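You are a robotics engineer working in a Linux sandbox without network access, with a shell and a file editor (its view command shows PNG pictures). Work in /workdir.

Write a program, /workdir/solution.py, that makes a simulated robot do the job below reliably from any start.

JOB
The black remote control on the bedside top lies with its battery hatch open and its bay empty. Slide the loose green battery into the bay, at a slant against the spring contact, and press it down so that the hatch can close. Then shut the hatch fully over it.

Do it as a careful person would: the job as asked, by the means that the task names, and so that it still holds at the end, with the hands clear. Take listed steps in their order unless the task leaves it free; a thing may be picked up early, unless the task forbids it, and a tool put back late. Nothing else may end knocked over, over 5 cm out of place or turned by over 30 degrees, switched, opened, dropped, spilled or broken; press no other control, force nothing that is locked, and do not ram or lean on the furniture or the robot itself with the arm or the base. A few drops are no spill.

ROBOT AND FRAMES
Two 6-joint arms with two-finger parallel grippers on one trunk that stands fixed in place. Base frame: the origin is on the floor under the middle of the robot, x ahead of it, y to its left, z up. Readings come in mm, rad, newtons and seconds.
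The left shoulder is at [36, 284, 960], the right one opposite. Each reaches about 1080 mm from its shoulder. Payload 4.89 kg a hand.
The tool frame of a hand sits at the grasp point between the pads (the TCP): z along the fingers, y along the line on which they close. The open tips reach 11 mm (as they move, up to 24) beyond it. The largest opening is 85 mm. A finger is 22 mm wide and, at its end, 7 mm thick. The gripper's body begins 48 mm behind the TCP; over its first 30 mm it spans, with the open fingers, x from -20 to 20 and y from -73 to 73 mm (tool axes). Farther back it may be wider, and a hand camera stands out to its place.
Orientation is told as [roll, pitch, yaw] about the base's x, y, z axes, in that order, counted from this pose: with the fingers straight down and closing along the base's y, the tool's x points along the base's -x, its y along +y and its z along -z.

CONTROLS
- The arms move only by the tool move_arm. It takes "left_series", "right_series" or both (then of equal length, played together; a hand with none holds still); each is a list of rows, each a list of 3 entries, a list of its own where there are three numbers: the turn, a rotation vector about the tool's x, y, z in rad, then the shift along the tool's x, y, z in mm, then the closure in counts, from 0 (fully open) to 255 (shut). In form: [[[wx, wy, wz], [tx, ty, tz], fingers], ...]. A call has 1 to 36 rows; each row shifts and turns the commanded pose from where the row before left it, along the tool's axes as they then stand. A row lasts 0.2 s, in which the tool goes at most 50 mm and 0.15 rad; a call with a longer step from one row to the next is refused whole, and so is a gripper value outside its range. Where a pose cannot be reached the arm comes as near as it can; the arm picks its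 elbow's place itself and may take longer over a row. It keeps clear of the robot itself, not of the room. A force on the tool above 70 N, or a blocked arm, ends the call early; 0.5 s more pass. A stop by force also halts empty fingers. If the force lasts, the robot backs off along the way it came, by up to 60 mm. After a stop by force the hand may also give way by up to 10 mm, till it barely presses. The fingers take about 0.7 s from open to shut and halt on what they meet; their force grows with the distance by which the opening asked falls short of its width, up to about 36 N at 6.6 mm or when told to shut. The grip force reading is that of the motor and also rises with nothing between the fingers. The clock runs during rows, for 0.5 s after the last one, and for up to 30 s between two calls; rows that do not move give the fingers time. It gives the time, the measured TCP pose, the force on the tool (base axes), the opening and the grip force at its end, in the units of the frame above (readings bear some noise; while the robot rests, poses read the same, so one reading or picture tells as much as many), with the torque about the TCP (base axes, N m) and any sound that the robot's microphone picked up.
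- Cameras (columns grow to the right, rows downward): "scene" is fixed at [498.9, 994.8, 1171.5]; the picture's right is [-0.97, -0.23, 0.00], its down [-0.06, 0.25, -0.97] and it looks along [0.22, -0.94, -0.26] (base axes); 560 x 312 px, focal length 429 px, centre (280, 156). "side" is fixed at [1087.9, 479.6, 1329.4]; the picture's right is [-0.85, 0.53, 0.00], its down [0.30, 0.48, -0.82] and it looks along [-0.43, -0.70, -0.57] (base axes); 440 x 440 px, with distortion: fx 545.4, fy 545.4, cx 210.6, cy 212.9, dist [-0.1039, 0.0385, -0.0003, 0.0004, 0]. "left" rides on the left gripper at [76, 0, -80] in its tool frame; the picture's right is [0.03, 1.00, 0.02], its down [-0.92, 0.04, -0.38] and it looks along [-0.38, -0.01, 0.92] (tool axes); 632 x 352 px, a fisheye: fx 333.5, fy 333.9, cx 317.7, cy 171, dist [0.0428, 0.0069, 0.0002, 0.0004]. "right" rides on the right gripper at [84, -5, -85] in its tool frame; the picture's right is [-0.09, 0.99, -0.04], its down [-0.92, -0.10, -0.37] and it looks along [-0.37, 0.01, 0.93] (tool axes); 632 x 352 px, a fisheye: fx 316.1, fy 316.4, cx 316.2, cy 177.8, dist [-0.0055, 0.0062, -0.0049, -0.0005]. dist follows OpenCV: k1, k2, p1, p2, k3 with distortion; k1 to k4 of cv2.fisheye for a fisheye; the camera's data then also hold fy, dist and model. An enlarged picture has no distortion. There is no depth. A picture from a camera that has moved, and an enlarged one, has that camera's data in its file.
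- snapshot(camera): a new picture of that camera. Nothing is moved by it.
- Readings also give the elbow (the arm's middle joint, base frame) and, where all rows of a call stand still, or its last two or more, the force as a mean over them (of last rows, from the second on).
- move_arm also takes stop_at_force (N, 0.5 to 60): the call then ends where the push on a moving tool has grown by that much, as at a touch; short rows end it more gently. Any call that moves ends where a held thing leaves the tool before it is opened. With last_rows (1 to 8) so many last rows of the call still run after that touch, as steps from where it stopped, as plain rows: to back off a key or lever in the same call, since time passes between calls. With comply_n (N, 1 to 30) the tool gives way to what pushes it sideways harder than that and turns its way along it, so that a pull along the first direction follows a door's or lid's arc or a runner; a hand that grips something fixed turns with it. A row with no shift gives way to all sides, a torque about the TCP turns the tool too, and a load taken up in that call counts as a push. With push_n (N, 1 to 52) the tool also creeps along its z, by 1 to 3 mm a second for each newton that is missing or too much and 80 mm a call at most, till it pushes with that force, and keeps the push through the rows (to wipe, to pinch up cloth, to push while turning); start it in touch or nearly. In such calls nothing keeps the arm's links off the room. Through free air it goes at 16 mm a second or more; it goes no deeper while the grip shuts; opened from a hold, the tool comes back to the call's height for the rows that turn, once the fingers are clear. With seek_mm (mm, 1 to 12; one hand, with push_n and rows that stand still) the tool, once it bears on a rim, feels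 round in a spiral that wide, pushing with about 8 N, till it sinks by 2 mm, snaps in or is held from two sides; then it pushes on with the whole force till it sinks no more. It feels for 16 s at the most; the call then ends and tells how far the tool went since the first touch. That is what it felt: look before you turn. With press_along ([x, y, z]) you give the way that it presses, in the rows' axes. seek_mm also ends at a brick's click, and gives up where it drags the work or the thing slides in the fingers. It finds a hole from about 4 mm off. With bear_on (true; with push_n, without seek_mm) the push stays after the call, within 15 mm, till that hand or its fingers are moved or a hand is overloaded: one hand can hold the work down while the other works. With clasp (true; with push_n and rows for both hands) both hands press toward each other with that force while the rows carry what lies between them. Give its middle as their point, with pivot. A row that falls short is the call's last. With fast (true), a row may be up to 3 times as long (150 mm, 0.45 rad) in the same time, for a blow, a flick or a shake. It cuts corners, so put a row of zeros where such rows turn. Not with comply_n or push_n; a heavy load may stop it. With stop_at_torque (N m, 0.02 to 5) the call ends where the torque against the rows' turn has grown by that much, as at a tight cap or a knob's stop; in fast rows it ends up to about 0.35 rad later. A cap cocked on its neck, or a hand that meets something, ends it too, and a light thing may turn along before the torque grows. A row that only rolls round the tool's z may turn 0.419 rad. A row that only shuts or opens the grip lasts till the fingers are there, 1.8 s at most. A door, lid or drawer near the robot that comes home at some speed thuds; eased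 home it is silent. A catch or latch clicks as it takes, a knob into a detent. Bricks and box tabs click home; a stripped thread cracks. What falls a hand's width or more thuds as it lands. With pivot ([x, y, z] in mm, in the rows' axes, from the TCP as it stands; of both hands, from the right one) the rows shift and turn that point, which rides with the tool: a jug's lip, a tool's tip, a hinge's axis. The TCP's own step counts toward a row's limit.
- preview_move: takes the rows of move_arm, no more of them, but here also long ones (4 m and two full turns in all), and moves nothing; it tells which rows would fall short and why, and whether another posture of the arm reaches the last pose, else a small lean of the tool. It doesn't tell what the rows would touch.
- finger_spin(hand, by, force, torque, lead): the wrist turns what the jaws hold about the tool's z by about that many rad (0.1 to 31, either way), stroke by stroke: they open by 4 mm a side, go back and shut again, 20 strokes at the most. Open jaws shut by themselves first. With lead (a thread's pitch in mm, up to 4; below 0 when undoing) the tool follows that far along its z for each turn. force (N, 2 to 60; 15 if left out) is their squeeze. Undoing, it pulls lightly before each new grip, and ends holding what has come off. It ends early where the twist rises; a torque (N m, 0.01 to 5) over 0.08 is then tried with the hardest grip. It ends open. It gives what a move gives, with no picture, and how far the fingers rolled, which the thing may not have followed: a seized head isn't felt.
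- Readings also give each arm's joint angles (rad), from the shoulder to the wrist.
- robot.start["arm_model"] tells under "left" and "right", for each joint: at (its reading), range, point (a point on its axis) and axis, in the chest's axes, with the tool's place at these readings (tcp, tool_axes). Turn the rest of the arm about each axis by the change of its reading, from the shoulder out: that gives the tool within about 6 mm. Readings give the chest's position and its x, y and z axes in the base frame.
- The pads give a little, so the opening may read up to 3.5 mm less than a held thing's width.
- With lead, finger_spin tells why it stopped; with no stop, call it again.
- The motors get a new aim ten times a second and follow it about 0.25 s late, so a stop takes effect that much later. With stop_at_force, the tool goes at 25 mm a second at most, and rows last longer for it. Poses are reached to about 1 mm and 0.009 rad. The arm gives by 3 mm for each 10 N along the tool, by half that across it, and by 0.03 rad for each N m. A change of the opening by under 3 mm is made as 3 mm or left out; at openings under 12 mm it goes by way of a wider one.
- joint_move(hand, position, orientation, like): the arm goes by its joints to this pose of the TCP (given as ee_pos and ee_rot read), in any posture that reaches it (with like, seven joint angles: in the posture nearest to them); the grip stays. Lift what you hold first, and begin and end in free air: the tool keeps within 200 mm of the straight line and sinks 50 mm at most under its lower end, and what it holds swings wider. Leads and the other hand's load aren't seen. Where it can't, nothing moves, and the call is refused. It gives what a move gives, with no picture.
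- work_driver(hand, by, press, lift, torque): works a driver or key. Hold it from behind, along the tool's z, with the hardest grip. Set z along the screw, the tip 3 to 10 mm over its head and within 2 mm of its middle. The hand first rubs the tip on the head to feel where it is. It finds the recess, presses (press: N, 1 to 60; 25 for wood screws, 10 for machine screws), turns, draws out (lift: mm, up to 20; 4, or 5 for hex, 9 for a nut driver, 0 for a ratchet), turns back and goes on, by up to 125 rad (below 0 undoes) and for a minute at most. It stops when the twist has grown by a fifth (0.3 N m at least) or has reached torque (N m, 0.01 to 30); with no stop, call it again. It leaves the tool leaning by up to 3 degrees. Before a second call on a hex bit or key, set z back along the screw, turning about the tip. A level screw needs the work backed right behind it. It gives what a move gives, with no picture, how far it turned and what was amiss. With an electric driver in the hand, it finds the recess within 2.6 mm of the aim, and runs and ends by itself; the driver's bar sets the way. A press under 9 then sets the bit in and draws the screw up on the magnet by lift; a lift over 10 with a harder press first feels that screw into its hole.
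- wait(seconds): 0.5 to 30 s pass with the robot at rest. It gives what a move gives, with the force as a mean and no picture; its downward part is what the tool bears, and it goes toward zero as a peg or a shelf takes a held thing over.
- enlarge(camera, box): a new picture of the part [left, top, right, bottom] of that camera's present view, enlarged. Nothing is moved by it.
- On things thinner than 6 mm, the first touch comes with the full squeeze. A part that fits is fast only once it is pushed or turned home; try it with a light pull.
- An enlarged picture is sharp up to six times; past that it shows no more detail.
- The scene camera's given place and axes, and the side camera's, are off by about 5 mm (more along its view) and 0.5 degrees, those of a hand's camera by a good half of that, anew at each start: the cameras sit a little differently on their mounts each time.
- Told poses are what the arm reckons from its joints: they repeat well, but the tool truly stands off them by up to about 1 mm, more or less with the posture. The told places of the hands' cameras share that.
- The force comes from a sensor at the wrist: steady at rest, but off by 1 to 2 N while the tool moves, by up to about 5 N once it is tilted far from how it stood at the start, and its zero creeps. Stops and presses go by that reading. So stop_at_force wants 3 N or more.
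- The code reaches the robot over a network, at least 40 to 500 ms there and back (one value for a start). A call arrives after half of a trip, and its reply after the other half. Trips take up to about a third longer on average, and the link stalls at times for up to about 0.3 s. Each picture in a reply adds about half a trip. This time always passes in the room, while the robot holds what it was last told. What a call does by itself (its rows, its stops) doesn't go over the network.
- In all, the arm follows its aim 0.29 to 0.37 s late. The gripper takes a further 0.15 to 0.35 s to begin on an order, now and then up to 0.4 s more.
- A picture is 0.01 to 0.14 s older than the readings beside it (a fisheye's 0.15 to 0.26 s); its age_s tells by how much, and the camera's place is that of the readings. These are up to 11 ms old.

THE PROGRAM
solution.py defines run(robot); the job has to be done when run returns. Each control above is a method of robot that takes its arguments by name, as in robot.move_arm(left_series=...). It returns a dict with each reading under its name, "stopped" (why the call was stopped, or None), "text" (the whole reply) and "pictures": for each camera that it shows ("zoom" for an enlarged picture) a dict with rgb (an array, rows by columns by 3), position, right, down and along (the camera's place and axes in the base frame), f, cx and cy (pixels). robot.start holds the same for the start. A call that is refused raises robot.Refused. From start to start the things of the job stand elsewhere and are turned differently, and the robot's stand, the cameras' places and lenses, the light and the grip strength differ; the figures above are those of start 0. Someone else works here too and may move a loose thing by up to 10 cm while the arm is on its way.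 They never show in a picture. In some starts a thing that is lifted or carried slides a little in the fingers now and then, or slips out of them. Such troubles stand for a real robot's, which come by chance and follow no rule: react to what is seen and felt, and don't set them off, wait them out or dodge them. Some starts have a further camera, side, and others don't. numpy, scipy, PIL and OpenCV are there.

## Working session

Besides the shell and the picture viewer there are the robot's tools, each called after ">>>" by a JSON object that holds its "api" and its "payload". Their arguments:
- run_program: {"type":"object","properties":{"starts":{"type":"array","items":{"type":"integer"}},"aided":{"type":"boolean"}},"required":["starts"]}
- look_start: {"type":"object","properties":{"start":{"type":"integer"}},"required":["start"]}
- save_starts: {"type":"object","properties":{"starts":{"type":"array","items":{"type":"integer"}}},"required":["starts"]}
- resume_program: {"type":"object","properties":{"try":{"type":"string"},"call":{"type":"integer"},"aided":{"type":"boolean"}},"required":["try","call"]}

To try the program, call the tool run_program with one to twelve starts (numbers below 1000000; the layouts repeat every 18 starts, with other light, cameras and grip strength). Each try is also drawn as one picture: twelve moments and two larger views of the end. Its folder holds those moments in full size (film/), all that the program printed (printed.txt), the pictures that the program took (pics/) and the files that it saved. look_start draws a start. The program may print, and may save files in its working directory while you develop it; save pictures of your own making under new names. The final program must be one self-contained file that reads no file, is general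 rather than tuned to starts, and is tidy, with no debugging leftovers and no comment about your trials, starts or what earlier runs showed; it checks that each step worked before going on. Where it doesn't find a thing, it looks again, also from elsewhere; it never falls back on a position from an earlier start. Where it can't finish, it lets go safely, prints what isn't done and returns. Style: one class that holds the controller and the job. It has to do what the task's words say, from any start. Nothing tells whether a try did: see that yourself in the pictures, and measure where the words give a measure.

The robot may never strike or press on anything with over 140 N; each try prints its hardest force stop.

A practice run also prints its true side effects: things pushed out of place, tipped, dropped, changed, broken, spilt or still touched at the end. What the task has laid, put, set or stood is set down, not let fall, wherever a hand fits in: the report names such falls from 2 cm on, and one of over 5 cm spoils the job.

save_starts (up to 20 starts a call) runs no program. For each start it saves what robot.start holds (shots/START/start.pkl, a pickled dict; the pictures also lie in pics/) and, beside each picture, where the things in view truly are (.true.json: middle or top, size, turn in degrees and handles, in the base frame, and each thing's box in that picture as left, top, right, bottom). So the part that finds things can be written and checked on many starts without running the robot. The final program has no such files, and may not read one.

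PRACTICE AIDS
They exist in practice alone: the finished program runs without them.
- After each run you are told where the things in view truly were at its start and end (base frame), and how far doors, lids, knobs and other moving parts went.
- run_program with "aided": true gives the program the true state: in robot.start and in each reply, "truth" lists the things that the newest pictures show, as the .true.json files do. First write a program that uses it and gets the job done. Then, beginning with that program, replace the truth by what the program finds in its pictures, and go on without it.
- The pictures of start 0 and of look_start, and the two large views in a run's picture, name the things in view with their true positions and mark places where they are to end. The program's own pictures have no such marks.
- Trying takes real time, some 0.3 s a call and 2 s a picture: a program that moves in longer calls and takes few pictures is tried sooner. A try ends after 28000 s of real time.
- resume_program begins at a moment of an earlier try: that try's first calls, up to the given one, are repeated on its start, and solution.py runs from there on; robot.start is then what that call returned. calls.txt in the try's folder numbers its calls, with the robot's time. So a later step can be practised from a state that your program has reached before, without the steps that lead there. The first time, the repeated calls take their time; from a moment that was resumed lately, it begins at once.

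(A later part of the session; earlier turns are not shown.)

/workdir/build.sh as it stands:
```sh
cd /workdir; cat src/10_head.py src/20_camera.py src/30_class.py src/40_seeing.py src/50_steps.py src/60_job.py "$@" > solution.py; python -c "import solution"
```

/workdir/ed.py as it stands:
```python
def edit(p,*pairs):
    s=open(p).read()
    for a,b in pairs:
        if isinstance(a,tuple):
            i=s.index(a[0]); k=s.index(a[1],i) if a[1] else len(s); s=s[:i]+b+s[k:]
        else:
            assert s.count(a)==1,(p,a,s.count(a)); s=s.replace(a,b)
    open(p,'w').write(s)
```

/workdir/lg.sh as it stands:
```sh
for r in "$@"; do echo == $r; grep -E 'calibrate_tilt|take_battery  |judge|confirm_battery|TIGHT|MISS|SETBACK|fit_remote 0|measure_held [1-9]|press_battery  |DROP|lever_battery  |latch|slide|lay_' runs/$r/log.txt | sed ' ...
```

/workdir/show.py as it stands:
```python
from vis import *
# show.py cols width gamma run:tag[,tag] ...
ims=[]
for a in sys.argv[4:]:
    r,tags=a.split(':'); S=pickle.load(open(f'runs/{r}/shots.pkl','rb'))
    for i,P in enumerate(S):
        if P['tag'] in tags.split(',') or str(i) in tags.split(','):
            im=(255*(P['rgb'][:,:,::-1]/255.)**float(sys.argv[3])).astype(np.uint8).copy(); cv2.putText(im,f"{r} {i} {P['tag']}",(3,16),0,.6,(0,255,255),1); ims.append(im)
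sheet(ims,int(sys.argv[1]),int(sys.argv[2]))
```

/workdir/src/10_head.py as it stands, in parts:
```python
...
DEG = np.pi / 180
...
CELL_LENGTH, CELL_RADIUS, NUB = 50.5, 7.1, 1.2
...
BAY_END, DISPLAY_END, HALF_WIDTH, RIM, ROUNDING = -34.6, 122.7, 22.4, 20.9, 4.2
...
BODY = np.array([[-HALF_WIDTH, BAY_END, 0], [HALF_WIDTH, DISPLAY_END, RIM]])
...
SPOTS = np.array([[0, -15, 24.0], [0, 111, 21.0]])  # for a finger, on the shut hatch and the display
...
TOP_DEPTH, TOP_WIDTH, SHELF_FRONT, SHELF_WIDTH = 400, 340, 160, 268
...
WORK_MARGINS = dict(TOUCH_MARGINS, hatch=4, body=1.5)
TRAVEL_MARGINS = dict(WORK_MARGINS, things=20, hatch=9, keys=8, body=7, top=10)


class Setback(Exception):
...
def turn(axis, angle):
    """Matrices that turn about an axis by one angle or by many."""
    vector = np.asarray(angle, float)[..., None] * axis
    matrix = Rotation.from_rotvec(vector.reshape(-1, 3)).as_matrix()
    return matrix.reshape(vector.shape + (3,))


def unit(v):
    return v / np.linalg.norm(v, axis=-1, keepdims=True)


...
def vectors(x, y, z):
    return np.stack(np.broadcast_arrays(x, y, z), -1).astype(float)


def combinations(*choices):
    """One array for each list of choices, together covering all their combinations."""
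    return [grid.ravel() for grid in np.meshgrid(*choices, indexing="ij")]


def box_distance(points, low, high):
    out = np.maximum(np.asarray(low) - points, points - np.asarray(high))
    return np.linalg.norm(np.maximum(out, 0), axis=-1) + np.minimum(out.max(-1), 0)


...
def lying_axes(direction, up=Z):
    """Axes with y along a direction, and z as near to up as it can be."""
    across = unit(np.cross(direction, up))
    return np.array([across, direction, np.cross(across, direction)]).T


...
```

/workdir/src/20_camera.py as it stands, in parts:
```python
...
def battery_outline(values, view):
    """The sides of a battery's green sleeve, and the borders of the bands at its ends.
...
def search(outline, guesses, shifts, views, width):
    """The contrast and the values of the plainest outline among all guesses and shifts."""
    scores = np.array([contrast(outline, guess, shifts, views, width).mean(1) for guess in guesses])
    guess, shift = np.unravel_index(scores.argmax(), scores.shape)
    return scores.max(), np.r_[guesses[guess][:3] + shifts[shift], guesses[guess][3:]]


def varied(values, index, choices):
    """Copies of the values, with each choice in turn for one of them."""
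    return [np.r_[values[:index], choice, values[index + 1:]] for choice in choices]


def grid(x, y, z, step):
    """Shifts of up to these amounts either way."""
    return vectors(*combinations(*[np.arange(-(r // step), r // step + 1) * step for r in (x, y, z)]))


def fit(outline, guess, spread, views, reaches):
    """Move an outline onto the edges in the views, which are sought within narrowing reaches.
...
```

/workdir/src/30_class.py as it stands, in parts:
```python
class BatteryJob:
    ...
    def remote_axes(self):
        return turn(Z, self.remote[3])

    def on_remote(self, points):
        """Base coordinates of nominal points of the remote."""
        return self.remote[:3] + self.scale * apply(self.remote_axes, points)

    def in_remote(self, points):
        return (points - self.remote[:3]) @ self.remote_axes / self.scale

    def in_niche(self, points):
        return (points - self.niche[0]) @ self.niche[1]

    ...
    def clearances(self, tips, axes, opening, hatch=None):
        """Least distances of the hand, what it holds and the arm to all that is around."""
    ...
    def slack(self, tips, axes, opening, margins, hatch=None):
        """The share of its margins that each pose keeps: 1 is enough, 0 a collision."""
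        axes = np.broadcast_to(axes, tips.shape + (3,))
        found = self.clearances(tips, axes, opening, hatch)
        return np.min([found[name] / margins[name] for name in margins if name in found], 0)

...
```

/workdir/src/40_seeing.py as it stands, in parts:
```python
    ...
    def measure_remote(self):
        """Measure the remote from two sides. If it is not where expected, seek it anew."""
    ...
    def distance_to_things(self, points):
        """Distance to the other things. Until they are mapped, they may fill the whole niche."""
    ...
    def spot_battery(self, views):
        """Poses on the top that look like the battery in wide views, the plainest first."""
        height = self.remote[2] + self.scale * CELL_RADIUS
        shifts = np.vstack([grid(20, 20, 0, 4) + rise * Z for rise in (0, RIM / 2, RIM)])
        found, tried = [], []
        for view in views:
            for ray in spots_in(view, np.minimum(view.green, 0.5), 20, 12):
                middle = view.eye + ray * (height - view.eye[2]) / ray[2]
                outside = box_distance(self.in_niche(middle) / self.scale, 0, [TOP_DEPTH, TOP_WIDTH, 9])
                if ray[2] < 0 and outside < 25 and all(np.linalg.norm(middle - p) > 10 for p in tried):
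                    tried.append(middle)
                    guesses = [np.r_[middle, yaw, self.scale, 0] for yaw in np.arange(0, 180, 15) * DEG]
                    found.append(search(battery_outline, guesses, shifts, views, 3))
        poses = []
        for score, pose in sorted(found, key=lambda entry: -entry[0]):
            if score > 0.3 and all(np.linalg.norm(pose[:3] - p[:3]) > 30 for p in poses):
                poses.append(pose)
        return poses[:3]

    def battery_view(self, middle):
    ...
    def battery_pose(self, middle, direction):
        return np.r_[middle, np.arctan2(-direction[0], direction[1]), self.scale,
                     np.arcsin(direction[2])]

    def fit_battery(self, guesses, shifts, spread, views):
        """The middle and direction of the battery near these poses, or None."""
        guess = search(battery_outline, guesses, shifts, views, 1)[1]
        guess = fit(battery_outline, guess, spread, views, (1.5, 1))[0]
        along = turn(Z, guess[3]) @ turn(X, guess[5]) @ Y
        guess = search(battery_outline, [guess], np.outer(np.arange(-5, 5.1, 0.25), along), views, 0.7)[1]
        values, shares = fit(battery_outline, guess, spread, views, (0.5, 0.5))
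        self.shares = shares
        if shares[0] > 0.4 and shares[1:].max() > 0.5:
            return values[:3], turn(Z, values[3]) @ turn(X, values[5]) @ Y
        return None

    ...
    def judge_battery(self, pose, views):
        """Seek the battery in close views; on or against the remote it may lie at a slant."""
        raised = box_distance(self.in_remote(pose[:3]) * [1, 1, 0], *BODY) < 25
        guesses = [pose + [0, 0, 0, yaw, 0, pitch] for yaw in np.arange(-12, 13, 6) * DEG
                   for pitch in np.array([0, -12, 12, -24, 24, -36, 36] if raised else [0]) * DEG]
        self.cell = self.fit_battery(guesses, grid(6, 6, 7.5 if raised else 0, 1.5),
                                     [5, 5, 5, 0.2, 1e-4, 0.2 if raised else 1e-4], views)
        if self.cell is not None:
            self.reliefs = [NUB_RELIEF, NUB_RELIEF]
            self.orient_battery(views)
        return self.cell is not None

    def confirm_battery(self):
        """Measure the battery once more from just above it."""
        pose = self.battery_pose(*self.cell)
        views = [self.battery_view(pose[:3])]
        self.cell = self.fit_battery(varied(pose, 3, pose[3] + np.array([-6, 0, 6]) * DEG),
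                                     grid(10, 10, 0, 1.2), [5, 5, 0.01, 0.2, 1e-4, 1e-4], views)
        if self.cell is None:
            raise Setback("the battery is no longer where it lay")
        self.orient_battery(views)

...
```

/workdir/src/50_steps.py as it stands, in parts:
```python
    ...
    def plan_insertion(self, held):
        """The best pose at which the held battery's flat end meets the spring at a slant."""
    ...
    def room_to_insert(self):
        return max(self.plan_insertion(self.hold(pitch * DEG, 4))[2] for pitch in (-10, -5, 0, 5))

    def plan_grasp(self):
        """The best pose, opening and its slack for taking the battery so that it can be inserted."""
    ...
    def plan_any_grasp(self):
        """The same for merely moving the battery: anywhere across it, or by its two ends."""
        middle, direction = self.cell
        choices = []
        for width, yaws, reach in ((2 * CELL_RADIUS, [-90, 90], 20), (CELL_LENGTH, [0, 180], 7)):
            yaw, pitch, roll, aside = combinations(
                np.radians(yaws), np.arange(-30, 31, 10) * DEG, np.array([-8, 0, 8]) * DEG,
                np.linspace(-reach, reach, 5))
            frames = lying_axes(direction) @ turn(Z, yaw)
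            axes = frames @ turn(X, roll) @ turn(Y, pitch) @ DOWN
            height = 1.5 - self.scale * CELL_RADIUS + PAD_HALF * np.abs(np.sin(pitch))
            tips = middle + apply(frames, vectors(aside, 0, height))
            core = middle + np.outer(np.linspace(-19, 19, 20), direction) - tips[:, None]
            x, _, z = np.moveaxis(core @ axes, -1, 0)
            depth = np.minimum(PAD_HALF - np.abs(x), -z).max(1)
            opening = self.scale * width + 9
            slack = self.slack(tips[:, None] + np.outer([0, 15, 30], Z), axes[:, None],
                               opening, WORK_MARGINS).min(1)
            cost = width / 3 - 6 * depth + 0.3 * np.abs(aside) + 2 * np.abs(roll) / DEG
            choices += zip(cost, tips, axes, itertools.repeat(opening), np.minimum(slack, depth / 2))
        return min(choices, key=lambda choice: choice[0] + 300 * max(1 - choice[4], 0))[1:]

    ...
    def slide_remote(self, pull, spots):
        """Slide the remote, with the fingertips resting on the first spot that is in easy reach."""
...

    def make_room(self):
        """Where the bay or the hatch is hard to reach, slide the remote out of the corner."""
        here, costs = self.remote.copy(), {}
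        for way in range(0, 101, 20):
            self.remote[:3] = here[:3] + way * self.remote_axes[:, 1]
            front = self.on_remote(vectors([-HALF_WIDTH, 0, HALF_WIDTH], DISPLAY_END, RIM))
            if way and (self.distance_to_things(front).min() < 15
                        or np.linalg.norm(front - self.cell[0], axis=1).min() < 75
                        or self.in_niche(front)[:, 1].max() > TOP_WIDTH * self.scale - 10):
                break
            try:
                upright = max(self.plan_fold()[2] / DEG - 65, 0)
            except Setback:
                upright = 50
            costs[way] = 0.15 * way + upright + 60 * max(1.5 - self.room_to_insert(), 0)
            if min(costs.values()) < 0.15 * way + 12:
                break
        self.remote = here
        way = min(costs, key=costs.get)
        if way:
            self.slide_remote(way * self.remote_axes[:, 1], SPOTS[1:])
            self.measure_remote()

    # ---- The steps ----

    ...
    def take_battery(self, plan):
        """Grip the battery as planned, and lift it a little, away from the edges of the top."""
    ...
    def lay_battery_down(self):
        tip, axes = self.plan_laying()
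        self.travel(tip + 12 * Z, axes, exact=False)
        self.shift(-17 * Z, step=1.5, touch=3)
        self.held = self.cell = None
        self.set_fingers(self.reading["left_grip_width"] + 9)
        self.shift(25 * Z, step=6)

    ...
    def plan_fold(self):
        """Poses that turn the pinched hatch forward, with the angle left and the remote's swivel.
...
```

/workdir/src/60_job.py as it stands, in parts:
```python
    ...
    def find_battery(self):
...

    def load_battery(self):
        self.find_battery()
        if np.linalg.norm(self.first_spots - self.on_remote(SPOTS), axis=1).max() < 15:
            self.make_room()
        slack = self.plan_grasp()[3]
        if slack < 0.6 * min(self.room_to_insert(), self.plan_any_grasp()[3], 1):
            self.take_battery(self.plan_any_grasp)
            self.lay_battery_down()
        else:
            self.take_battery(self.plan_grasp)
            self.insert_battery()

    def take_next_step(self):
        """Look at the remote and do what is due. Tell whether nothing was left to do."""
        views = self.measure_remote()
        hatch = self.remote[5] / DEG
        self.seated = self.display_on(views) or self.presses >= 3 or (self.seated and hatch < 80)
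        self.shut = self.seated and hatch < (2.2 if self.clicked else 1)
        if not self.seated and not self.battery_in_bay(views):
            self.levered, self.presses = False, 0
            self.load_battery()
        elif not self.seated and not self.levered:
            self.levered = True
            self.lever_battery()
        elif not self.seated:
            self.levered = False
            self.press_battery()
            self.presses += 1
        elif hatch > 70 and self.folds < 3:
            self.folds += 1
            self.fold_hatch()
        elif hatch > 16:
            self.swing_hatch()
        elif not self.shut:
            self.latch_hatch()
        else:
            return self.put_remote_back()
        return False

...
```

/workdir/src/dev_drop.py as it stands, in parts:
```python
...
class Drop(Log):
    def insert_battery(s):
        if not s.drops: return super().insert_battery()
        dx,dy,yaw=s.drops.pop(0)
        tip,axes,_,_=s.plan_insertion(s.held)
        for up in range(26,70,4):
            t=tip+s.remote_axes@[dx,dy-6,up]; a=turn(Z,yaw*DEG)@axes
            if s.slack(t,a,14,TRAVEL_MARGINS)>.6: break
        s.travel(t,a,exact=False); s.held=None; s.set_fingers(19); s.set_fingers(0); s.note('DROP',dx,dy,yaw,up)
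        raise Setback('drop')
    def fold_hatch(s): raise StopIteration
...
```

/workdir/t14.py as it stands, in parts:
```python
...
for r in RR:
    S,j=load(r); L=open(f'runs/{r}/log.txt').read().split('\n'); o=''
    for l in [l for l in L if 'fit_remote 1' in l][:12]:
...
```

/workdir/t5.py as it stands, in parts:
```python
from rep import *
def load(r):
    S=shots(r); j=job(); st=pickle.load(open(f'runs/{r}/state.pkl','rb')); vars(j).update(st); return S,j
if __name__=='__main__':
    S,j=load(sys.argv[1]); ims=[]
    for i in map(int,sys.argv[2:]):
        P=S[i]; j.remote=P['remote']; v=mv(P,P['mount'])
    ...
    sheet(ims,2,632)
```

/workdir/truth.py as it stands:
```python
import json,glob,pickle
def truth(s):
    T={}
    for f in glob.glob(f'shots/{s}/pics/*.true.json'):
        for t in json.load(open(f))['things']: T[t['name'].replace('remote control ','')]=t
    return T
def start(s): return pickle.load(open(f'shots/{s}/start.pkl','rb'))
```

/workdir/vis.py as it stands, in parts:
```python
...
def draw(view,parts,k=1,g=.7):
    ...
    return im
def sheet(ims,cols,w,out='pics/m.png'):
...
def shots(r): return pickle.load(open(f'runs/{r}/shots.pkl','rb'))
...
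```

```bash
cd /workdir && N=50 sh lg.sh 029_start13; cat > t16.py <<'E'
from vis import *
ims=[]
for r in sys.argv[1:]:
    S=shots(r); L=open(f'runs/{r}/log.txt').read().split('\n'); nxt=False
    for l in L:
        if 'DROP' in l or ' lever_battery  ' in l or ' press_battery ' in l and 'MISS' not in l: nxt=l.split()[2:6]
        if 'fit_remote' in l and nxt:
            i=int(l.split('#')[1].split()[0]); im=(255*(S[i-2]['rgb'][:,:,::-1]/255.)**.7).astype(np.uint8).copy()[60:480]; cv2.putText(im,'%d '%i+' '.join(nxt),(3,26),0,.9,(0,255,255),2); ims.append(im); nxt=False
sheet(ims,4,400)
E
python t16.py 029_start13
```

```text
== 029_start13
 93 #7 judge_battery 1 [832. 139.9 668.5] -154 [ 12. 140.] [96 94 96]
 106 #8 confirm_battery [832.2 140.3 668.5] -155 [ 12. 141.] [92 92 92]
 117 #8 take_battery ('plan_grasp', (([-22., -0., -4.]), ([-1. , -0. , 0.1]))) 
 130 #8 DROP -34 0 0 26
 163 #14 judge_battery 1 [884.2 37.5 666.9] 11 [ 6. 33.] [80 66 94]
 171 #15 confirm_battery [885.3 37.5 666.9] 14 [ 6. 33.] [92 35 65]
 183 #15 take_battery ('plan_any_grasp', (([-7. , 0. , -5.9]), ([0., 1., 0.]))) 
 193 #15 lay_battery_down 
 223 #21 judge_battery 1 [829.7 69.5 668.7] 20 [ 5. 128.] [96 96 96]
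 229 #22 confirm_battery [829.6 69. 668.7] 20 [ 5. 88.] [92 92 92]
 240 #22 take_battery ('plan_grasp', (([-22.2, 0. , -4.1]), ([-1. , 0. , 0.1]))) 
 247 #22 DROP -45 0 -35 26
 280 #28 judge_battery 1 [830.4 10.8 668.9] 86 [ 3. 79.] [96 96 96]
 287 #29 confirm_battery [831. 10.5 668.9] 86 [ 3. 102.] [88 92 92]
 299 #29 take_battery ('plan_grasp', (([-22.1, 0. , -4.5]), ([-1. , -0. , 0.1]))) 
 313 #29 DROP -20 0 0 26
 346 #35 judge_battery 1 [892.6 53.4 686.1] 13 [ 33. 121.] [74 96 22]
 352 #36 confirm_battery [892.3 53.5 686.1] 13 [ 33. 108.] [81 92 0]
 364 #36 take_battery ('plan_grasp', (([-22.7, -0. , -5.6]), ([-1. , -0. , 0.1]))) 
 387 #36 lay_battery_down 
 421 #42 judge_battery 1 [831.1 72.2 668.7] -38 [ 4. 179.] [92 96 96]
 435 #43 confirm_battery [830.9 72.1 668.7] -38 [ 4. 103.] [92 92 88]
 446 #43 take_battery ('plan_grasp', (([-18.3, 0. , 3.2]), ([-0.9, 0. , 0.3]))) 
 454 #43 DROP -12 0 -15 26
 492 #46 lever_battery 
 539 #50 press_battery [-13]
```

View /workdir/pics/m.png

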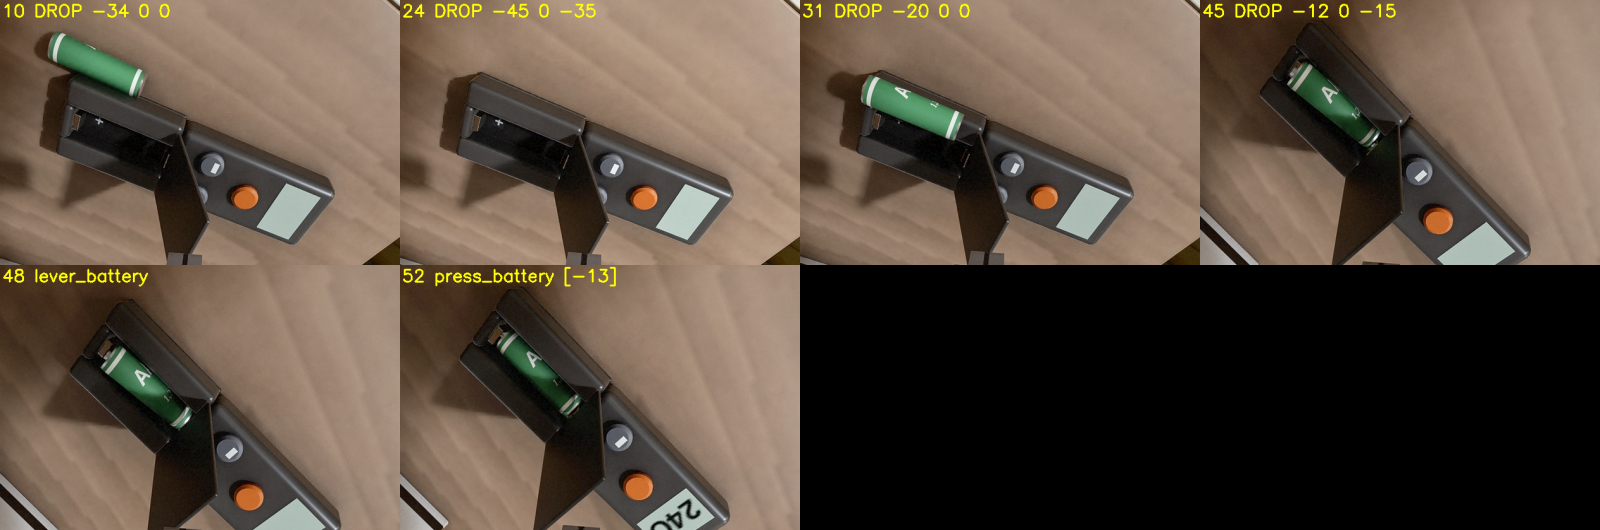

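```bash
cd /workdir && python - <<'E'
from t8 import *
S,j=load('029_start13'); j.remote=S[35]['remote']; j.held=(np.array([-22.7,0,-5.6]),unit(np.array([-1,0,.087])))
tip,axes,sl,_=j.plan_insertion(j.held)
for up in (26,46,66):
    t=tip+j.remote_axes@[-30,-1,up]; a=turn(Z,-50*DEG)@axes; print(up,{k:round(float(v),1) for k,v in j.clearances(t,a,14).items()})
E
python show.py 4 400 .7 029_start13:12,13,14,33,34,35; grep -E "^ +(3[5-9].|40.) " runs/029_start13/log.txt | cut -c1-120
```

```text
26 {'top': 30.2, 'wrist': 82.3, 'body': 8.4, 'hatch': 17.4, 'keys': 33.8, 'wall': 100.3, 'shelf': 2.3, 'things': -23.0, 'reach': -7.6, 'spin': 2.0}
46 {'top': 50.2, 'wrist': 102.3, 'body': 28.4, 'hatch': 25.8, 'keys': 41.7, 'wall': 100.3, 'shelf': -17.7, 'things': -13.6, 'reach': -8.1, 'spin': 2.0}
66 {'top': 70.2, 'wrist': 122.3, 'body': 48.4, 'hatch': 31.4, 'keys': 55.2, 'wall': 100.3, 'shelf': -37.7, 'things': -9.4, 'reach': -9.1, 'spin': 2.0}
  352 #36 confirm_battery  [892.3  53.5 686.1] 13 [ 33. 108.] [81 92  0]
  364 #36 take_battery  ('plan_grasp', (array([-22.7,  -0. ,  -5.6]), array([-1. , -0. ,  0.1]))) 
  387 #36 lay_battery_down   
  397 #38 fit_remote 1 [931.8  68.9 661.2  20.6 103.9 106.4] [98 67 91]
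```

View /workdir/pics/m.png

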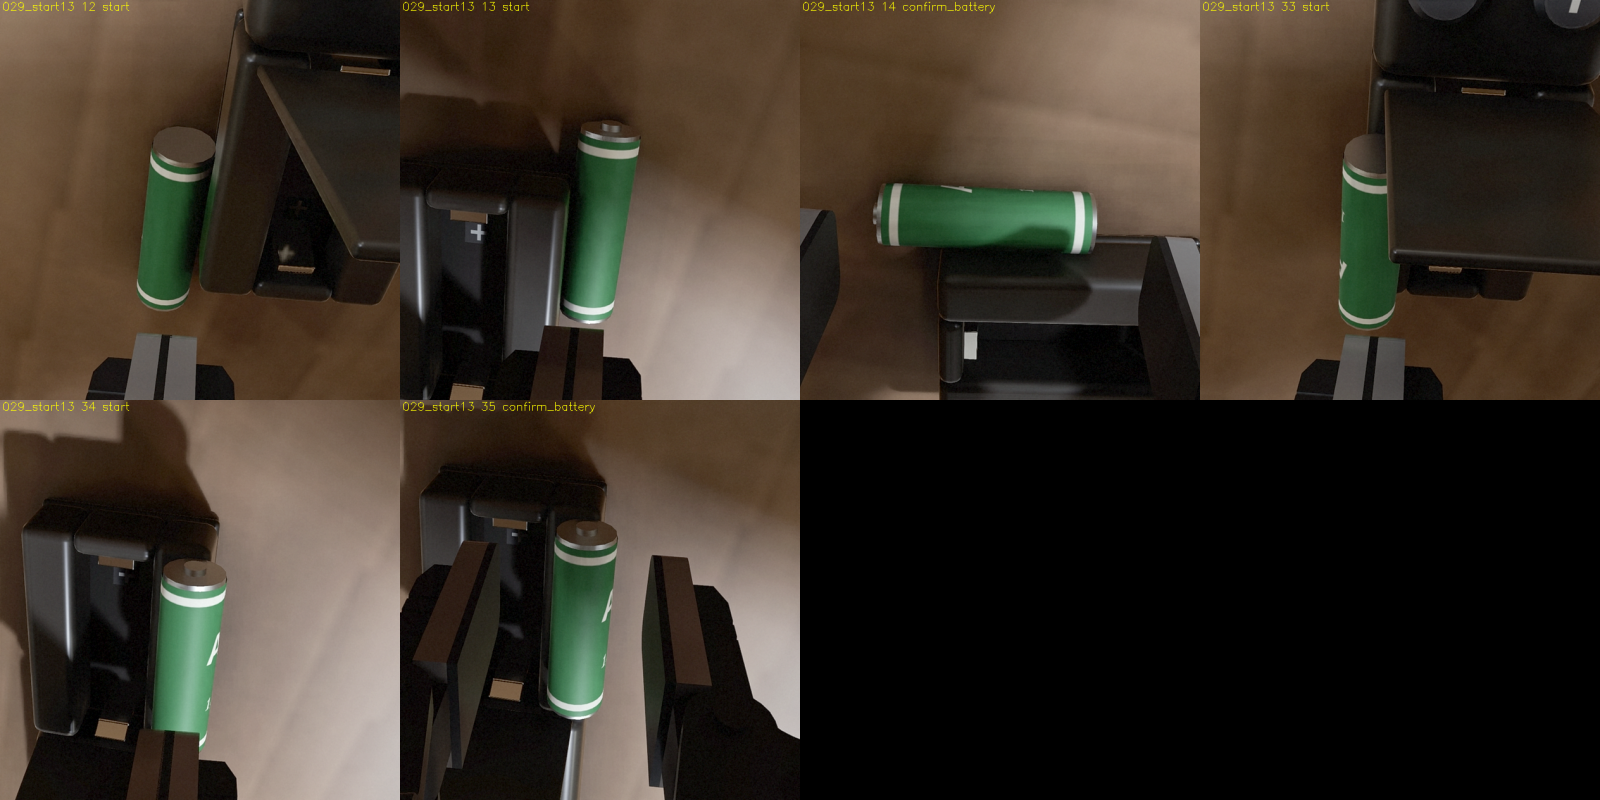

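```bash
cd /workdir && cat > t17.py <<'E'
from t8 import *
S,j=load(sys.argv[1]); ims=[]
for i in map(int,sys.argv[2:]):
    j.remote=S[i-1]['remote']; W=[mv(S[k],j.mount) for k in (i-4,i-3)]; V=[mv(S[k],j.mount) for k in (i-2,i-1)]
    pose=j.spot_battery(W)[0]; print('spot',j.in_remote(pose[:3]),pose[3]/DEG); t0=time.time()
    print(j.judge_battery(pose,V),j.shares,time.time()-t0)
    if j.cell is not None: pose=j.battery_pose(*j.cell); print(j.in_remote(pose[:3]),pose[3]/DEG,pose[5]/DEG,j.reliefs)
    ims+=[draw(v,battery_outline(pose,v)) for v in V]
sheet(ims,4,440)
E
python t17.py 029_start13 14 35
```

```text
spot [-28.97 -25.27   7.1 ] 14.999999999999998
True [0.8  0.66 0.94] 0.6960513591766357
[-31.71 -24.64   5.5 ] 11.300393198091848 3.6387137080084866 [np.float64(0.006498812273934252), np.float64(0.033)]
spot [-18.12 -13.52  17.16] 14.999999999999998
True [0.74 0.96 0.22] 0.6732766628265381
[-21.09 -10.82  23.95] 12.92899372040927 -8.620649842712265 [np.float64(0.033), np.float64(0.12087870063900849)]
```

View /workdir/pics/m.png

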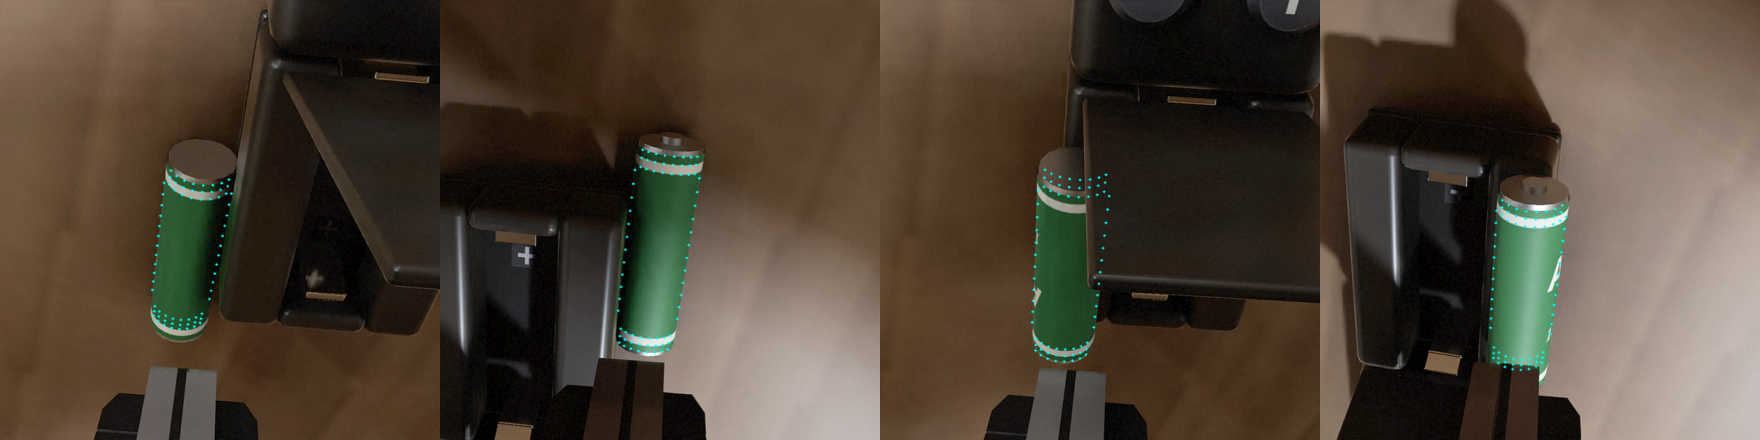

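```bash
cd /workdir && python - <<'E'
from ed import edit
edit('src/40_seeing.py',
(('    def fit_battery','        values, shares = fit(battery_outline'),'''    def fit_battery(self, guesses, shifts, views, rise=0, pitch=0):
        """The middle and direction of the battery near these poses, or None.

        Rise and pitch tell by how much its height and its slant are unknown.
        """
        spread = [5, 5, rise + 0.01, 0.2, 1e-4, pitch + 1e-4]
        guess = search(battery_outline, guesses, shifts, views, 1)[1]
        guess = fit(battery_outline, guess, spread, views, (1.5, 1))[0]
        axes = lying_axes(turn(Z, guess[3]) @ turn(X, guess[5]) @ Y,
                          sum(view.eye - guess[:3] for view in views))
        guesses = varied(guess, 5, guess[5] + np.arange(-pitch, pitch + DEG, 3 * DEG))
        guess = search(battery_outline, guesses, grid(0, 7, rise, 0.5) @ axes.T, views, 0.7)[1]
'''),
('''        self.cell = self.fit_battery(guesses, grid(6, 6, 7.5 if raised else 0, 1.5),
                                     [5, 5, 5, 0.2, 1e-4, 0.2 if raised else 1e-4], views)
''','''        self.cell = self.fit_battery(guesses, grid(6, 6, 7.5 * raised, 1.5), views,
                                     3 + 7 * raised, 24 * DEG * raised)
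'''),
("grid(10, 10, 0, 1.2), [5, 5, 0.01, 0.2, 1e-4, 1e-4], views)","grid(10, 10, 0, 1.2), views)"))
edit('src/dev_drop.py',('''            if s.slack(t,a,14,TRAVEL_MARGINS)>.6: break
''','''            if s.slack(t,a,14,TRAVEL_MARGINS)>.6: break
        else: return s.insert_battery()
'''))
E
python t17.py 029_start13 14 35 21 28; echo "'028_start11',[(-32,20,0),(-25,10,30),(-22,-8,-25),(-8,-6,35),(0,-12,0),(0,0,0)]" > drop.txt; sh build.sh src/dev_log.py src/dev_drop.py; sed -n 28,31p runs/028_start11/calls.txt
```

```text
spot [-28.97 -25.27   7.1 ] 14.999999999999998
True [0.8  0.96 0.92] 1.0568459033966064
[-31.71 -25.49   6.94] 11.357632156592928 -0.49812091526743213 [np.float64(0.0063893223186579345), np.float64(0.033)]
spot [-18.12 -13.52  17.16] 14.999999999999998
True [0.78 0.96 0.32] 1.0826869010925293
[-21.15  -9.78  26.52] 13.386406666441035 -1.2683902018986108 [np.float64(0.033), np.float64(0.06843126359015574)]
spot [-75.97  15.15   7.1 ] 14.999999999999998
True [0.96 0.96 0.96] 0.04693961143493652
[-75.39  16.83   7.25] 19.592687299642975 1.0691958667813983e-05 [np.float64(0.004898979794741096), np.float64(0.1279992324321334)]
spot [-87.46 -38.47   7.1 ] 90.0
True [0.96 0.96 0.96] 0.047693490982055664
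[-87.84 -38.05   7.44] 85.82858318327835 -4.2860097242701595e-05 [np.float64(0.002814371963029068), np.float64(0.07865546406774628)]
28 58.1 s enlarge
29 62.4 s move_arm
30 62.5 s enlarge
31 68.3 s move_arm
```

>>> {"api": "resume_program", "payload": {"try": "028_start11", "call": 29}}

```text
start 11: the program ran to its end; ended at 930 s after 318 calls; force stops 0; side effects: none; picture: runs/030_start11/film.png
truly, at the start (base frame, mm): rechargeable battery middle [744.0, 7.0, 675.0], turned -160.0 degrees; remote control battery bay top [853.0, -116.0, 671.0], turned -17.0 degrees; remote control battery hatch middle [863.0, -81.0, 720.0], turned to 110.0 degrees (shut 0.0, open 110.0); narrow wardrobe door middle [669.0, -419.0, 1130.0], turned to 0.0 degrees (shut 0.0, open 88.0); remote control power key middle [873.0, -49.0, 690.0], slid to -0.0 (shut 0.0, open 2.0); remote control minus key middle [856.0, -69.0, 690.0], slid to -0.0 (shut 0.0, open 2.0); remote control middle [865.0, -77.0, 678.0], turned -17.0 degrees; remote control plus key middle [876.0, -75.0, 690.0], slid to -0.0 (shut 0.0, open 2.0)
truly, at the end (base frame, mm): rechargeable battery middle [841.0, -161.0, 686.0], turned 149.0 degrees; remote control battery bay top [858.0, -118.0, 671.0], turned -13.0 degrees; remote control battery hatch middle [866.0, -82.0, 720.0], turned to 110.0 degrees (shut 0.0, open 110.0); narrow wardrobe door middle [669.0, -419.0, 1130.0], turned to 0.0 degrees (shut 0.0, open 88.0); remote control power key middle [874.0, -49.0, 690.0], slid to -0.0 (shut 0.0, open 2.0); remote control minus key middle [859.0, -70.0, 690.0], slid to -0.0 (shut 0.0, open 2.0); remote control spring contact middle [863.0, -95.0, 679.0], slid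 to -0.0 (shut 0.0, open 3.0); remote control middle [867.0, -78.0, 678.0], turned -13.0 degrees; remote control plus key middle [879.0, -75.0, 690.0], slid to -0.0 (shut 0.0, open 2.0); bulb box middle [1006.0, 60.0, 723.0], turned 7.0 degrees
truly, parts that move: remote control battery hatch turns from 0 (shut) to 110 (open) degrees: 110 at the start, 110 to 110 on the way, 110 at the end; narrow wardrobe door turns from 0 (shut) to 88 (open) degrees: 0 at the start, 0 to 0 on the way, 0 at the end; remote control power key slides from 0 (shut) to 2 (open) mm: -0 at the start, -0 to -0 on the way, -0 at the end; remote control minus key slides from 0 (shut) to 2 (open) mm: -0 at the start, -0 to -0 on the way, -0 at the end; remote control plus key slides from 0 (shut) to 2 (open) mm: -0 at the start, -0 to -0 on the way, -0 at the end; right bedside drawer slides from 0 (shut) to 260 (open) mm: 0 at the start, 0 to 0 on the way, 0 at the end; remote control spring contact slides from 0 (shut) to 3 (open) mm: -0 at the start, -0 to -0 on the way, -0 at the end; right bedside door turns from 0 (shut) to 88 (open) degrees: 0 at the start, 0 to 0 on the way, 0 at the end
Setback: the battery is no longer where it lay
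Setback: stopped in row 9 (left hand): the held thing left the tool; the commanded pose is now the measured one
Setback: drop
Setback: stopped in row 8 (left hand): the held thing left the tool; the commanded pose is now the measured one
Setback: drop
Setback: drop
Setback: there is no room to take the battery
Setback: there is no room to take the battery
Setback: there is no room to take the battery
Setback: there is no room to take the battery
Setback: there is no room to take the battery
Setback: the battery is not to be seen
Setback: there is no room to take the battery
Not done: the battery is not seated in its bay, and the hatch is not shut.
```

```bash
cd /workdir && N=50 sh lg.sh 030_start11 | grep -v confirm_battery; grep -n "MOST_STEPS" -r src; python t16.py 030_start11; cp pics/m.png pics/m1.png; python t17.py 030_start11 $(grep judge runs/030_start11/log.txt | sed 's/.*#//; s/ .*//' | tail -1); python -c "
import cv2,numpy as np
a=cv2.imread('pics/m1.png')[:,:1200]; b=cv2.imread('pics/m.png')[:,:1200]; cv2.imwrite('pics/m.png',np.vstack([a,b]))"
```

```text
== 030_start11
 93 #7 judge_battery 1 [743.6 6.5 675.8] -160 [ 13. 181.] [96 92 96]
 104 #8 take_battery SETBACK the battery is no longer where it lay
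 137 #14 judge_battery 1 [830. 1.9 675.8] -149 [ 18. 172.] [90 84 82]
 158 #15 take_battery ('plan_grasp', (([-19.1, 0. , -6.6]), ([-1., 0., 0.]))) 
 192 #21 judge_battery 1 [810.6 -14. 675.9] -128 [ 33. 150.] [64 90 76]
 214 #22 take_battery ('plan_grasp', (([-18.7, 0. , -6.4]), ([-1., 0., 0.]))) 
 222 #22 DROP -25 10 30 26
 255 #28 judge_battery 1 [ 771.7 -129.6 676.9] 6 [10. 33.] [96 96 96]
 277 #29 take_battery ('plan_any_grasp', (([-0.3, -0. , -4.4]), ([ 1. , 0. , -0.2]))) 
 279 #29 lay_battery_down SETBACK stopped in row 8 (left hand): the held thing left the tool; the commanded po
 310 #35 judge_battery 1 [ 768.6 -120.1 676.7] 27 [11. 33.] [96 96 96]
 332 #36 take_battery ('plan_any_grasp', (([-0.3, 0. , -6.8]), ([ 1., -0., 0.]))) 
 341 #36 lay_battery_down 
 370 #42 judge_battery 1 [760.3 -94.7 676.2] 80 [13. 33.] [94 94 92]
 386 #43 take_battery ('plan_grasp', (([-19.2, -0. , -6.8]), ([-1., -0., -0.]))) 
 402 #43 DROP -8 -6 35 26
 427 #47 MISS 2.0 start
 433 #49 judge_battery 1 [ 780.9 -145.1 676. ] 78 [ 12. 102.] [96 90 96]
 457 #50 take_battery ('plan_any_grasp', (([ 4.8, -0. , -7.4]), ([-0., -1., -0.]))) 
 466 #50 lay_battery_down 
 496 #56 judge_battery 1 [759.9 -97.3 676.1] 81 [12. 33.] [96 88 96]
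 512 #57 take_battery ('plan_grasp', (([-19.4, -0. , -6.8]), ([-1., -0., 0.]))) 
 527 #57 DROP 0 -12 0 26
 563 #63 judge_battery 1 [ 841.1 -158.9 688.8] 172 [33. 33.] [86 76 82]
 563 #63 take_battery SETBACK there is no room to take the battery
 600 #69 judge_battery 0 [66 50 40]
 626 #73 judge_battery 1 [ 846.9 -161.5 674.1] 164 [33. 33.] [46 68 48]
 626 #73 take_battery SETBACK there is no room to take the battery
 666 #79 judge_battery 1 [ 841. -160.1 687.9] -9 [ 4. 33.] [96 90 78]
 666 #79 take_battery SETBACK there is no room to take the battery
 704 #85 judge_battery 1 [ 843.3 -162.1 681. ] 160 [33. 33.] [56 56 38]
 704 #85 take_battery SETBACK there is no room to take the battery
 744 #91 judge_battery 1 [ 847.7 -161.7 672.6] 161 [33. 33.] [50 68 46]
 744 #91 take_battery SETBACK there is no room to take the battery
 784 #97 judge_battery 0 [56 46 36]
 812 #101 judge_battery 0 [24 82 48]
 829 #103 judge_battery 0 [50 26 26]
 854 #107 judge_battery 0 [26 12 44]
 880 #111 judge_battery 0 [22 10 32]
 918 #117 judge_battery 1 [ 847.4 -161.3 670.8] 162 [33. 33.] [50 74 54]
 918 #117 take_battery SETBACK there is no room to take the battery
src/60_job.py:104:        for _ in range(MOST_STEPS):
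src/dev_drop.py:26:MOST_STEPS=15
src/10_head.py:54:MOST_STEPS = 36
spot [ -1.79 -54.82   7.1 ] 150.0
True [0.5  0.74 0.54] 1.0706050395965576
[ -0.65 -50.     0.67] 161.78375292362915 -13.309576347294392 [np.float64(0.033), np.float64(0.033)]
```

View /workdir/pics/m.png

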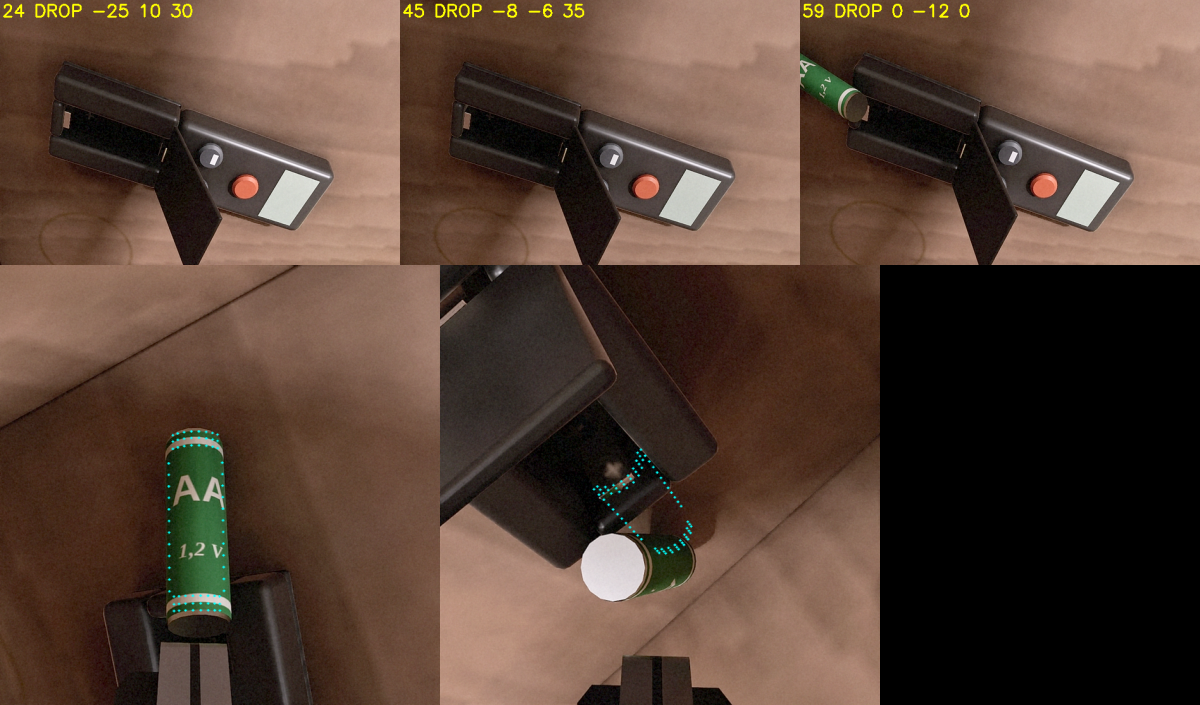

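```bash
cd /workdir && python - <<'E'
from ed import edit
edit('src/40_seeing.py',
('''            if score > 0.3 and all(np.linalg.norm(pose[:3] - p[:3]) > 30 for p in poses):
                poses.append(pose)
        return poses[:3]
''','''            if self.near_remote(pose[:3]):  # there it may lie raised or at a slant
                guesses = [pose + [0, 0, 0, yaw * DEG, 0, pitch * DEG]
                           for yaw in range(-24, 25, 8) for pitch in range(-36, 37, 12)]
                score, pose = search(battery_outline, guesses, grid(12, 12, 15, 3), views, 3)
            if score > 0.3 and all(np.linalg.norm(pose[:3] - p[:3]) > 30 for p in poses):
                poses.append(pose)
        return poses[:3]

    def near_remote(self, point):
        return box_distance(self.in_remote(point) * [1, 1, 0], *BODY) < CELL_LENGTH / 2
'''),
("for score, pose in sorted(found, key=lambda entry: -entry[0]):","for score, pose in sorted(found, key=lambda entry: -entry[0])[:8]:"),
("if shares[0] > 0.4 and shares[1:].max() > 0.5:","if shares.mean() > (0.6 if len(views) > 1 else 0.45):"),
(('        raised = box_distance','        if self.cell is not None'),'''        raised = self.near_remote(pose[:3])
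        self.cell = self.fit_battery(varied(pose, 3, pose[3] + np.arange(-12, 13, 4) * DEG),
                                     grid(7.5, 7.5, 7.5 * raised, 1.5), views,
                                     3 + 7 * raised, 24 * DEG * raised)
'''))
edit('src/50_steps.py',
("[-90, 90], 20), (CELL_LENGTH, [0, 180], 7)):","[-90, 90], 26), (CELL_LENGTH, [0, 180], 10)):"),
("np.arange(-30, 31, 10) * DEG, np.array([-8, 0, 8]) * DEG,\n                np.linspace(-reach, reach, 5))","np.arange(-50, 51, 10) * DEG, np.array([-8, 0, 8]) * DEG,\n                np.linspace(-reach, reach, 9))"),
("cost = width / 3 - 6 * depth + 0.3 * np.abs(aside) + 2 * np.abs(roll) / DEG","cost = (width / 3 - 6 * depth + 0.3 * np.abs(aside)\n                    + (2 * np.abs(roll) + 0.2 * np.abs(pitch)) / DEG)"),
(('    def make_room','    # ---- The steps'),'''    def can_draw_remote(self, way):
        """Whether the top is free for the remote to slide this far toward its display."""
        x, y = combinations([-HALF_WIDTH, 0, HALF_WIDTH], np.linspace(0.25, 1, 4) * way / self.scale)
        front = self.on_remote(vectors(x, DISPLAY_END + y, RIM))
        return (self.distance_to_things(front).min() > 15
                and np.linalg.norm(front - self.cell[0], axis=1).min() > 45
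                and self.in_niche(front)[:, 1].max() < TOP_WIDTH * self.scale - 10)

    def plan_draw(self):
        """How far to slide the remote out of the corner, so that bay and hatch are in reach."""
        here, costs = self.remote.copy(), {}
        for way in [0, *filter(self.can_draw_remote, range(20, 101, 20))]:
            self.remote[:3] = here[:3] + way * self.remote_axes[:, 1]
            try:
                upright = max(self.plan_fold()[2] / DEG - 65, 0)
            except Setback:
                upright = 50
            costs[way] = (0.15 * way + upright + 60 * max(1.5 - self.room_to_insert(), 0)
                          + 100 * max(0.8 - self.plan_any_grasp()[3], 0))
            if min(costs.values()) < 0.15 * way + 12:
                break
        self.remote = here
        return min(costs, key=costs.get)

    def draw_remote(self, way):
        self.slide_remote(way * self.remote_axes[:, 1], SPOTS[1:])

'''))
edit('src/60_job.py',
(('    def load_battery','    def take_next_step'),'''    def load_battery(self):
        """Bring the battery into the bay, or first to where that becomes possible."""
        self.find_battery()
        drawn = np.linalg.norm(self.first_spots - self.on_remote(SPOTS), axis=1).max()
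        way = self.plan_draw() if drawn < 15 else 0
        if way:
            self.draw_remote(way)
            self.measure_remote()
        direct, anyhow = self.plan_grasp()[3], self.plan_any_grasp()[3]
        if max(direct, anyhow) < LEAST_SLACK and drawn + way < 100 and self.can_draw_remote(30):
            self.draw_remote(30)
        elif direct < max(0.6 * min(self.room_to_insert(), anyhow, 1), LEAST_SLACK):
            self.take_battery(self.plan_any_grasp)
            self.lay_battery_down()
        else:
            self.take_battery(self.plan_grasp)
            self.insert_battery()

'''))
import re
for f in ('30_class','50_steps'):
    s=open(f'src/{f}.py').read(); s=re.sub(r'(slack(\[index\])?) < 0\.15',r'\1 < LEAST_SLACK',s); open(f'src/{f}.py','w').write(s)
edit('src/10_head.py',("keys=8, body=7, top=10)\n","keys=8, body=7, top=10)\nLEAST_SLACK = 0.15  # the share of them that it always keeps\n"))
E
sh build.sh src/dev_log.py; python t17.py 030_start11 63 69 73 79 85 91 97 117 | grep -v spot | cut -c1-90 | paste - - ; python t17.py 029_start13 14 35 | cut -c1-90|paste - - -
cat > t18.py <<'E'
from t8 import *
# where can the battery be taken at all? digits = number of 6 yaws that work
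for r in sys.argv[1:]:
    S,j=load(r); j.held=None; j.remote=S[15]['remote']; print(r,j.in_niche(j.on_remote(SPOTS)).round())
    for x in range(15,260,30):
        o=''
        for y in range(20,340,30):
            p=j.niche[0]+j.niche[1]@[x,y,7.1*j.scale]; n=k=0
            for a in range(0,180,30):
                d=turn(Z,a*DEG)@Y; pts=p+np.outer(np.linspace(-20,20,5),d)
                if box_distance(j.in_remote(pts),*BODY).min()<7.1 or j.distance_to_things(pts).min()<5 or j.in_niche(pts)[:,1].min()<7: continue
                j.cell=p,d; n+=1; k+=j.plan_any_grasp()[3]>.15
            o+='  . ' if n and k==n else '  # ' if not n else ' %d/%d'%(k,n)
        print(o)
E
python t18.py 028_start11 027_start6
```

```text
True [0.94 0.86 0.8 ] 0.666309118270874	[ -7.55 -49.07  20.19] 171.9712661195847 -30.83117192768523 [np.float64(0.033), np.float64
True [0.8  0.82 0.8 ] 0.6745245456695557	[ -7.62 -50.08  18.63] -8.467015640043899 30.993859321561672 [np.float64(0.005093206449083
True [0.64 0.74 0.62] 0.6300466060638428	[ -8.37 -50.02  18.89] -9.108801084722819 30.74102061454994 [np.float64(0.0317317543473786
True [0.96 0.9  0.78] 0.6351301670074463	[ -7.4  -50.21  19.17] -8.519343299580678 30.873237105313084 [np.float64(0.003913351680187
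False [0.58 0.54 0.62] 0.6629080772399902	False [0.5  0.72 0.52] 0.6449236869812012
True [0.52 0.66 0.66] 0.688551664352417	[ -6.22 -49.55  15.4 ] 169.24828408667307 -28.358849697111225 [np.float64(0.033), np.float
False [0.5 0.6 0.7] 0.6550111770629883	
spot [-31.79 -24.62  12.87] 6.999999999999998	True [0.78 0.96 0.92] 0.653069019317627	[-31.7  -25.49   6.94] 11.356665086413742 -0.5173138038632255 [np.float64(0.00640335565654
spot [-20.26 -10.04  31.6 ] 14.999999999999998	True [0.78 0.96 0.34] 0.6953244209289551	[-21.13  -9.78  26.53] 13.326633823826327 -1.2400467433033358 [np.float64(0.033), np.float
028_start11 [[135.  69.  23.]
 [164. 181.  20.]]
 2/3  .   .   .   .   .   .   .   .   .   . 
 2/3  .   .   .   .   .   .   .   .   .   . 
 2/3  .   .   .   .   .   .   .   .   .   . 
 1/3  .   #   .   .   .   .   .   .   .   . 
 1/3  #   #   #   #   #   .   .   .   .   . 
 1/3 2/3  #   #   #   #   #   .   .   .   . 
 0/3 4/6 4/6 4/6 0/2 1/2  .   .   .   .   . 
 0/3 3/6 4/6 5/6 5/6  .  5/6 3/4  #   #   . 
 0/3 0/6 0/6 4/6  .  3/6 2/6  #   #   #   . 
027_start6 [[182.  85.  25.]
 [217. 202.  22.]]
 0/3 1/6 2/3  #   #   .   .   .   .   .   . 
 0/3 0/3  #   #   #   .   .   .   .   .   . 
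 0/3  #   #   #   .   .   .   .   .   .   . 
 0/3  #  0/2 3/4  .   .   .   .   .   .   . 
 0/3 0/6 0/4 2/6  .   .   .   .   .   .   . 
 0/3 0/2  #   #   #   .   .   .   .   .   . 
 0/3 1/3  #   #   #   #   #   .   .   .   . 
 0/3 0/6 0/3 0/1  #   #   #  1/2  .   .   . 
 0/3 0/6 0/6 0/6 0/6 0/4 1/3 4/6  .   .   . 
```

```bash
cd /workdir; echo "'028_start14',[(-30,22,0),(-16,0,20),(0,-2,0),(0,0,0)]" > drop.txt; sh build.sh src/dev_log.py src/dev_drop.py; sed -n 29,29p runs/028_start14/calls.txt
```

```text
29 69.1 s move_arm
```

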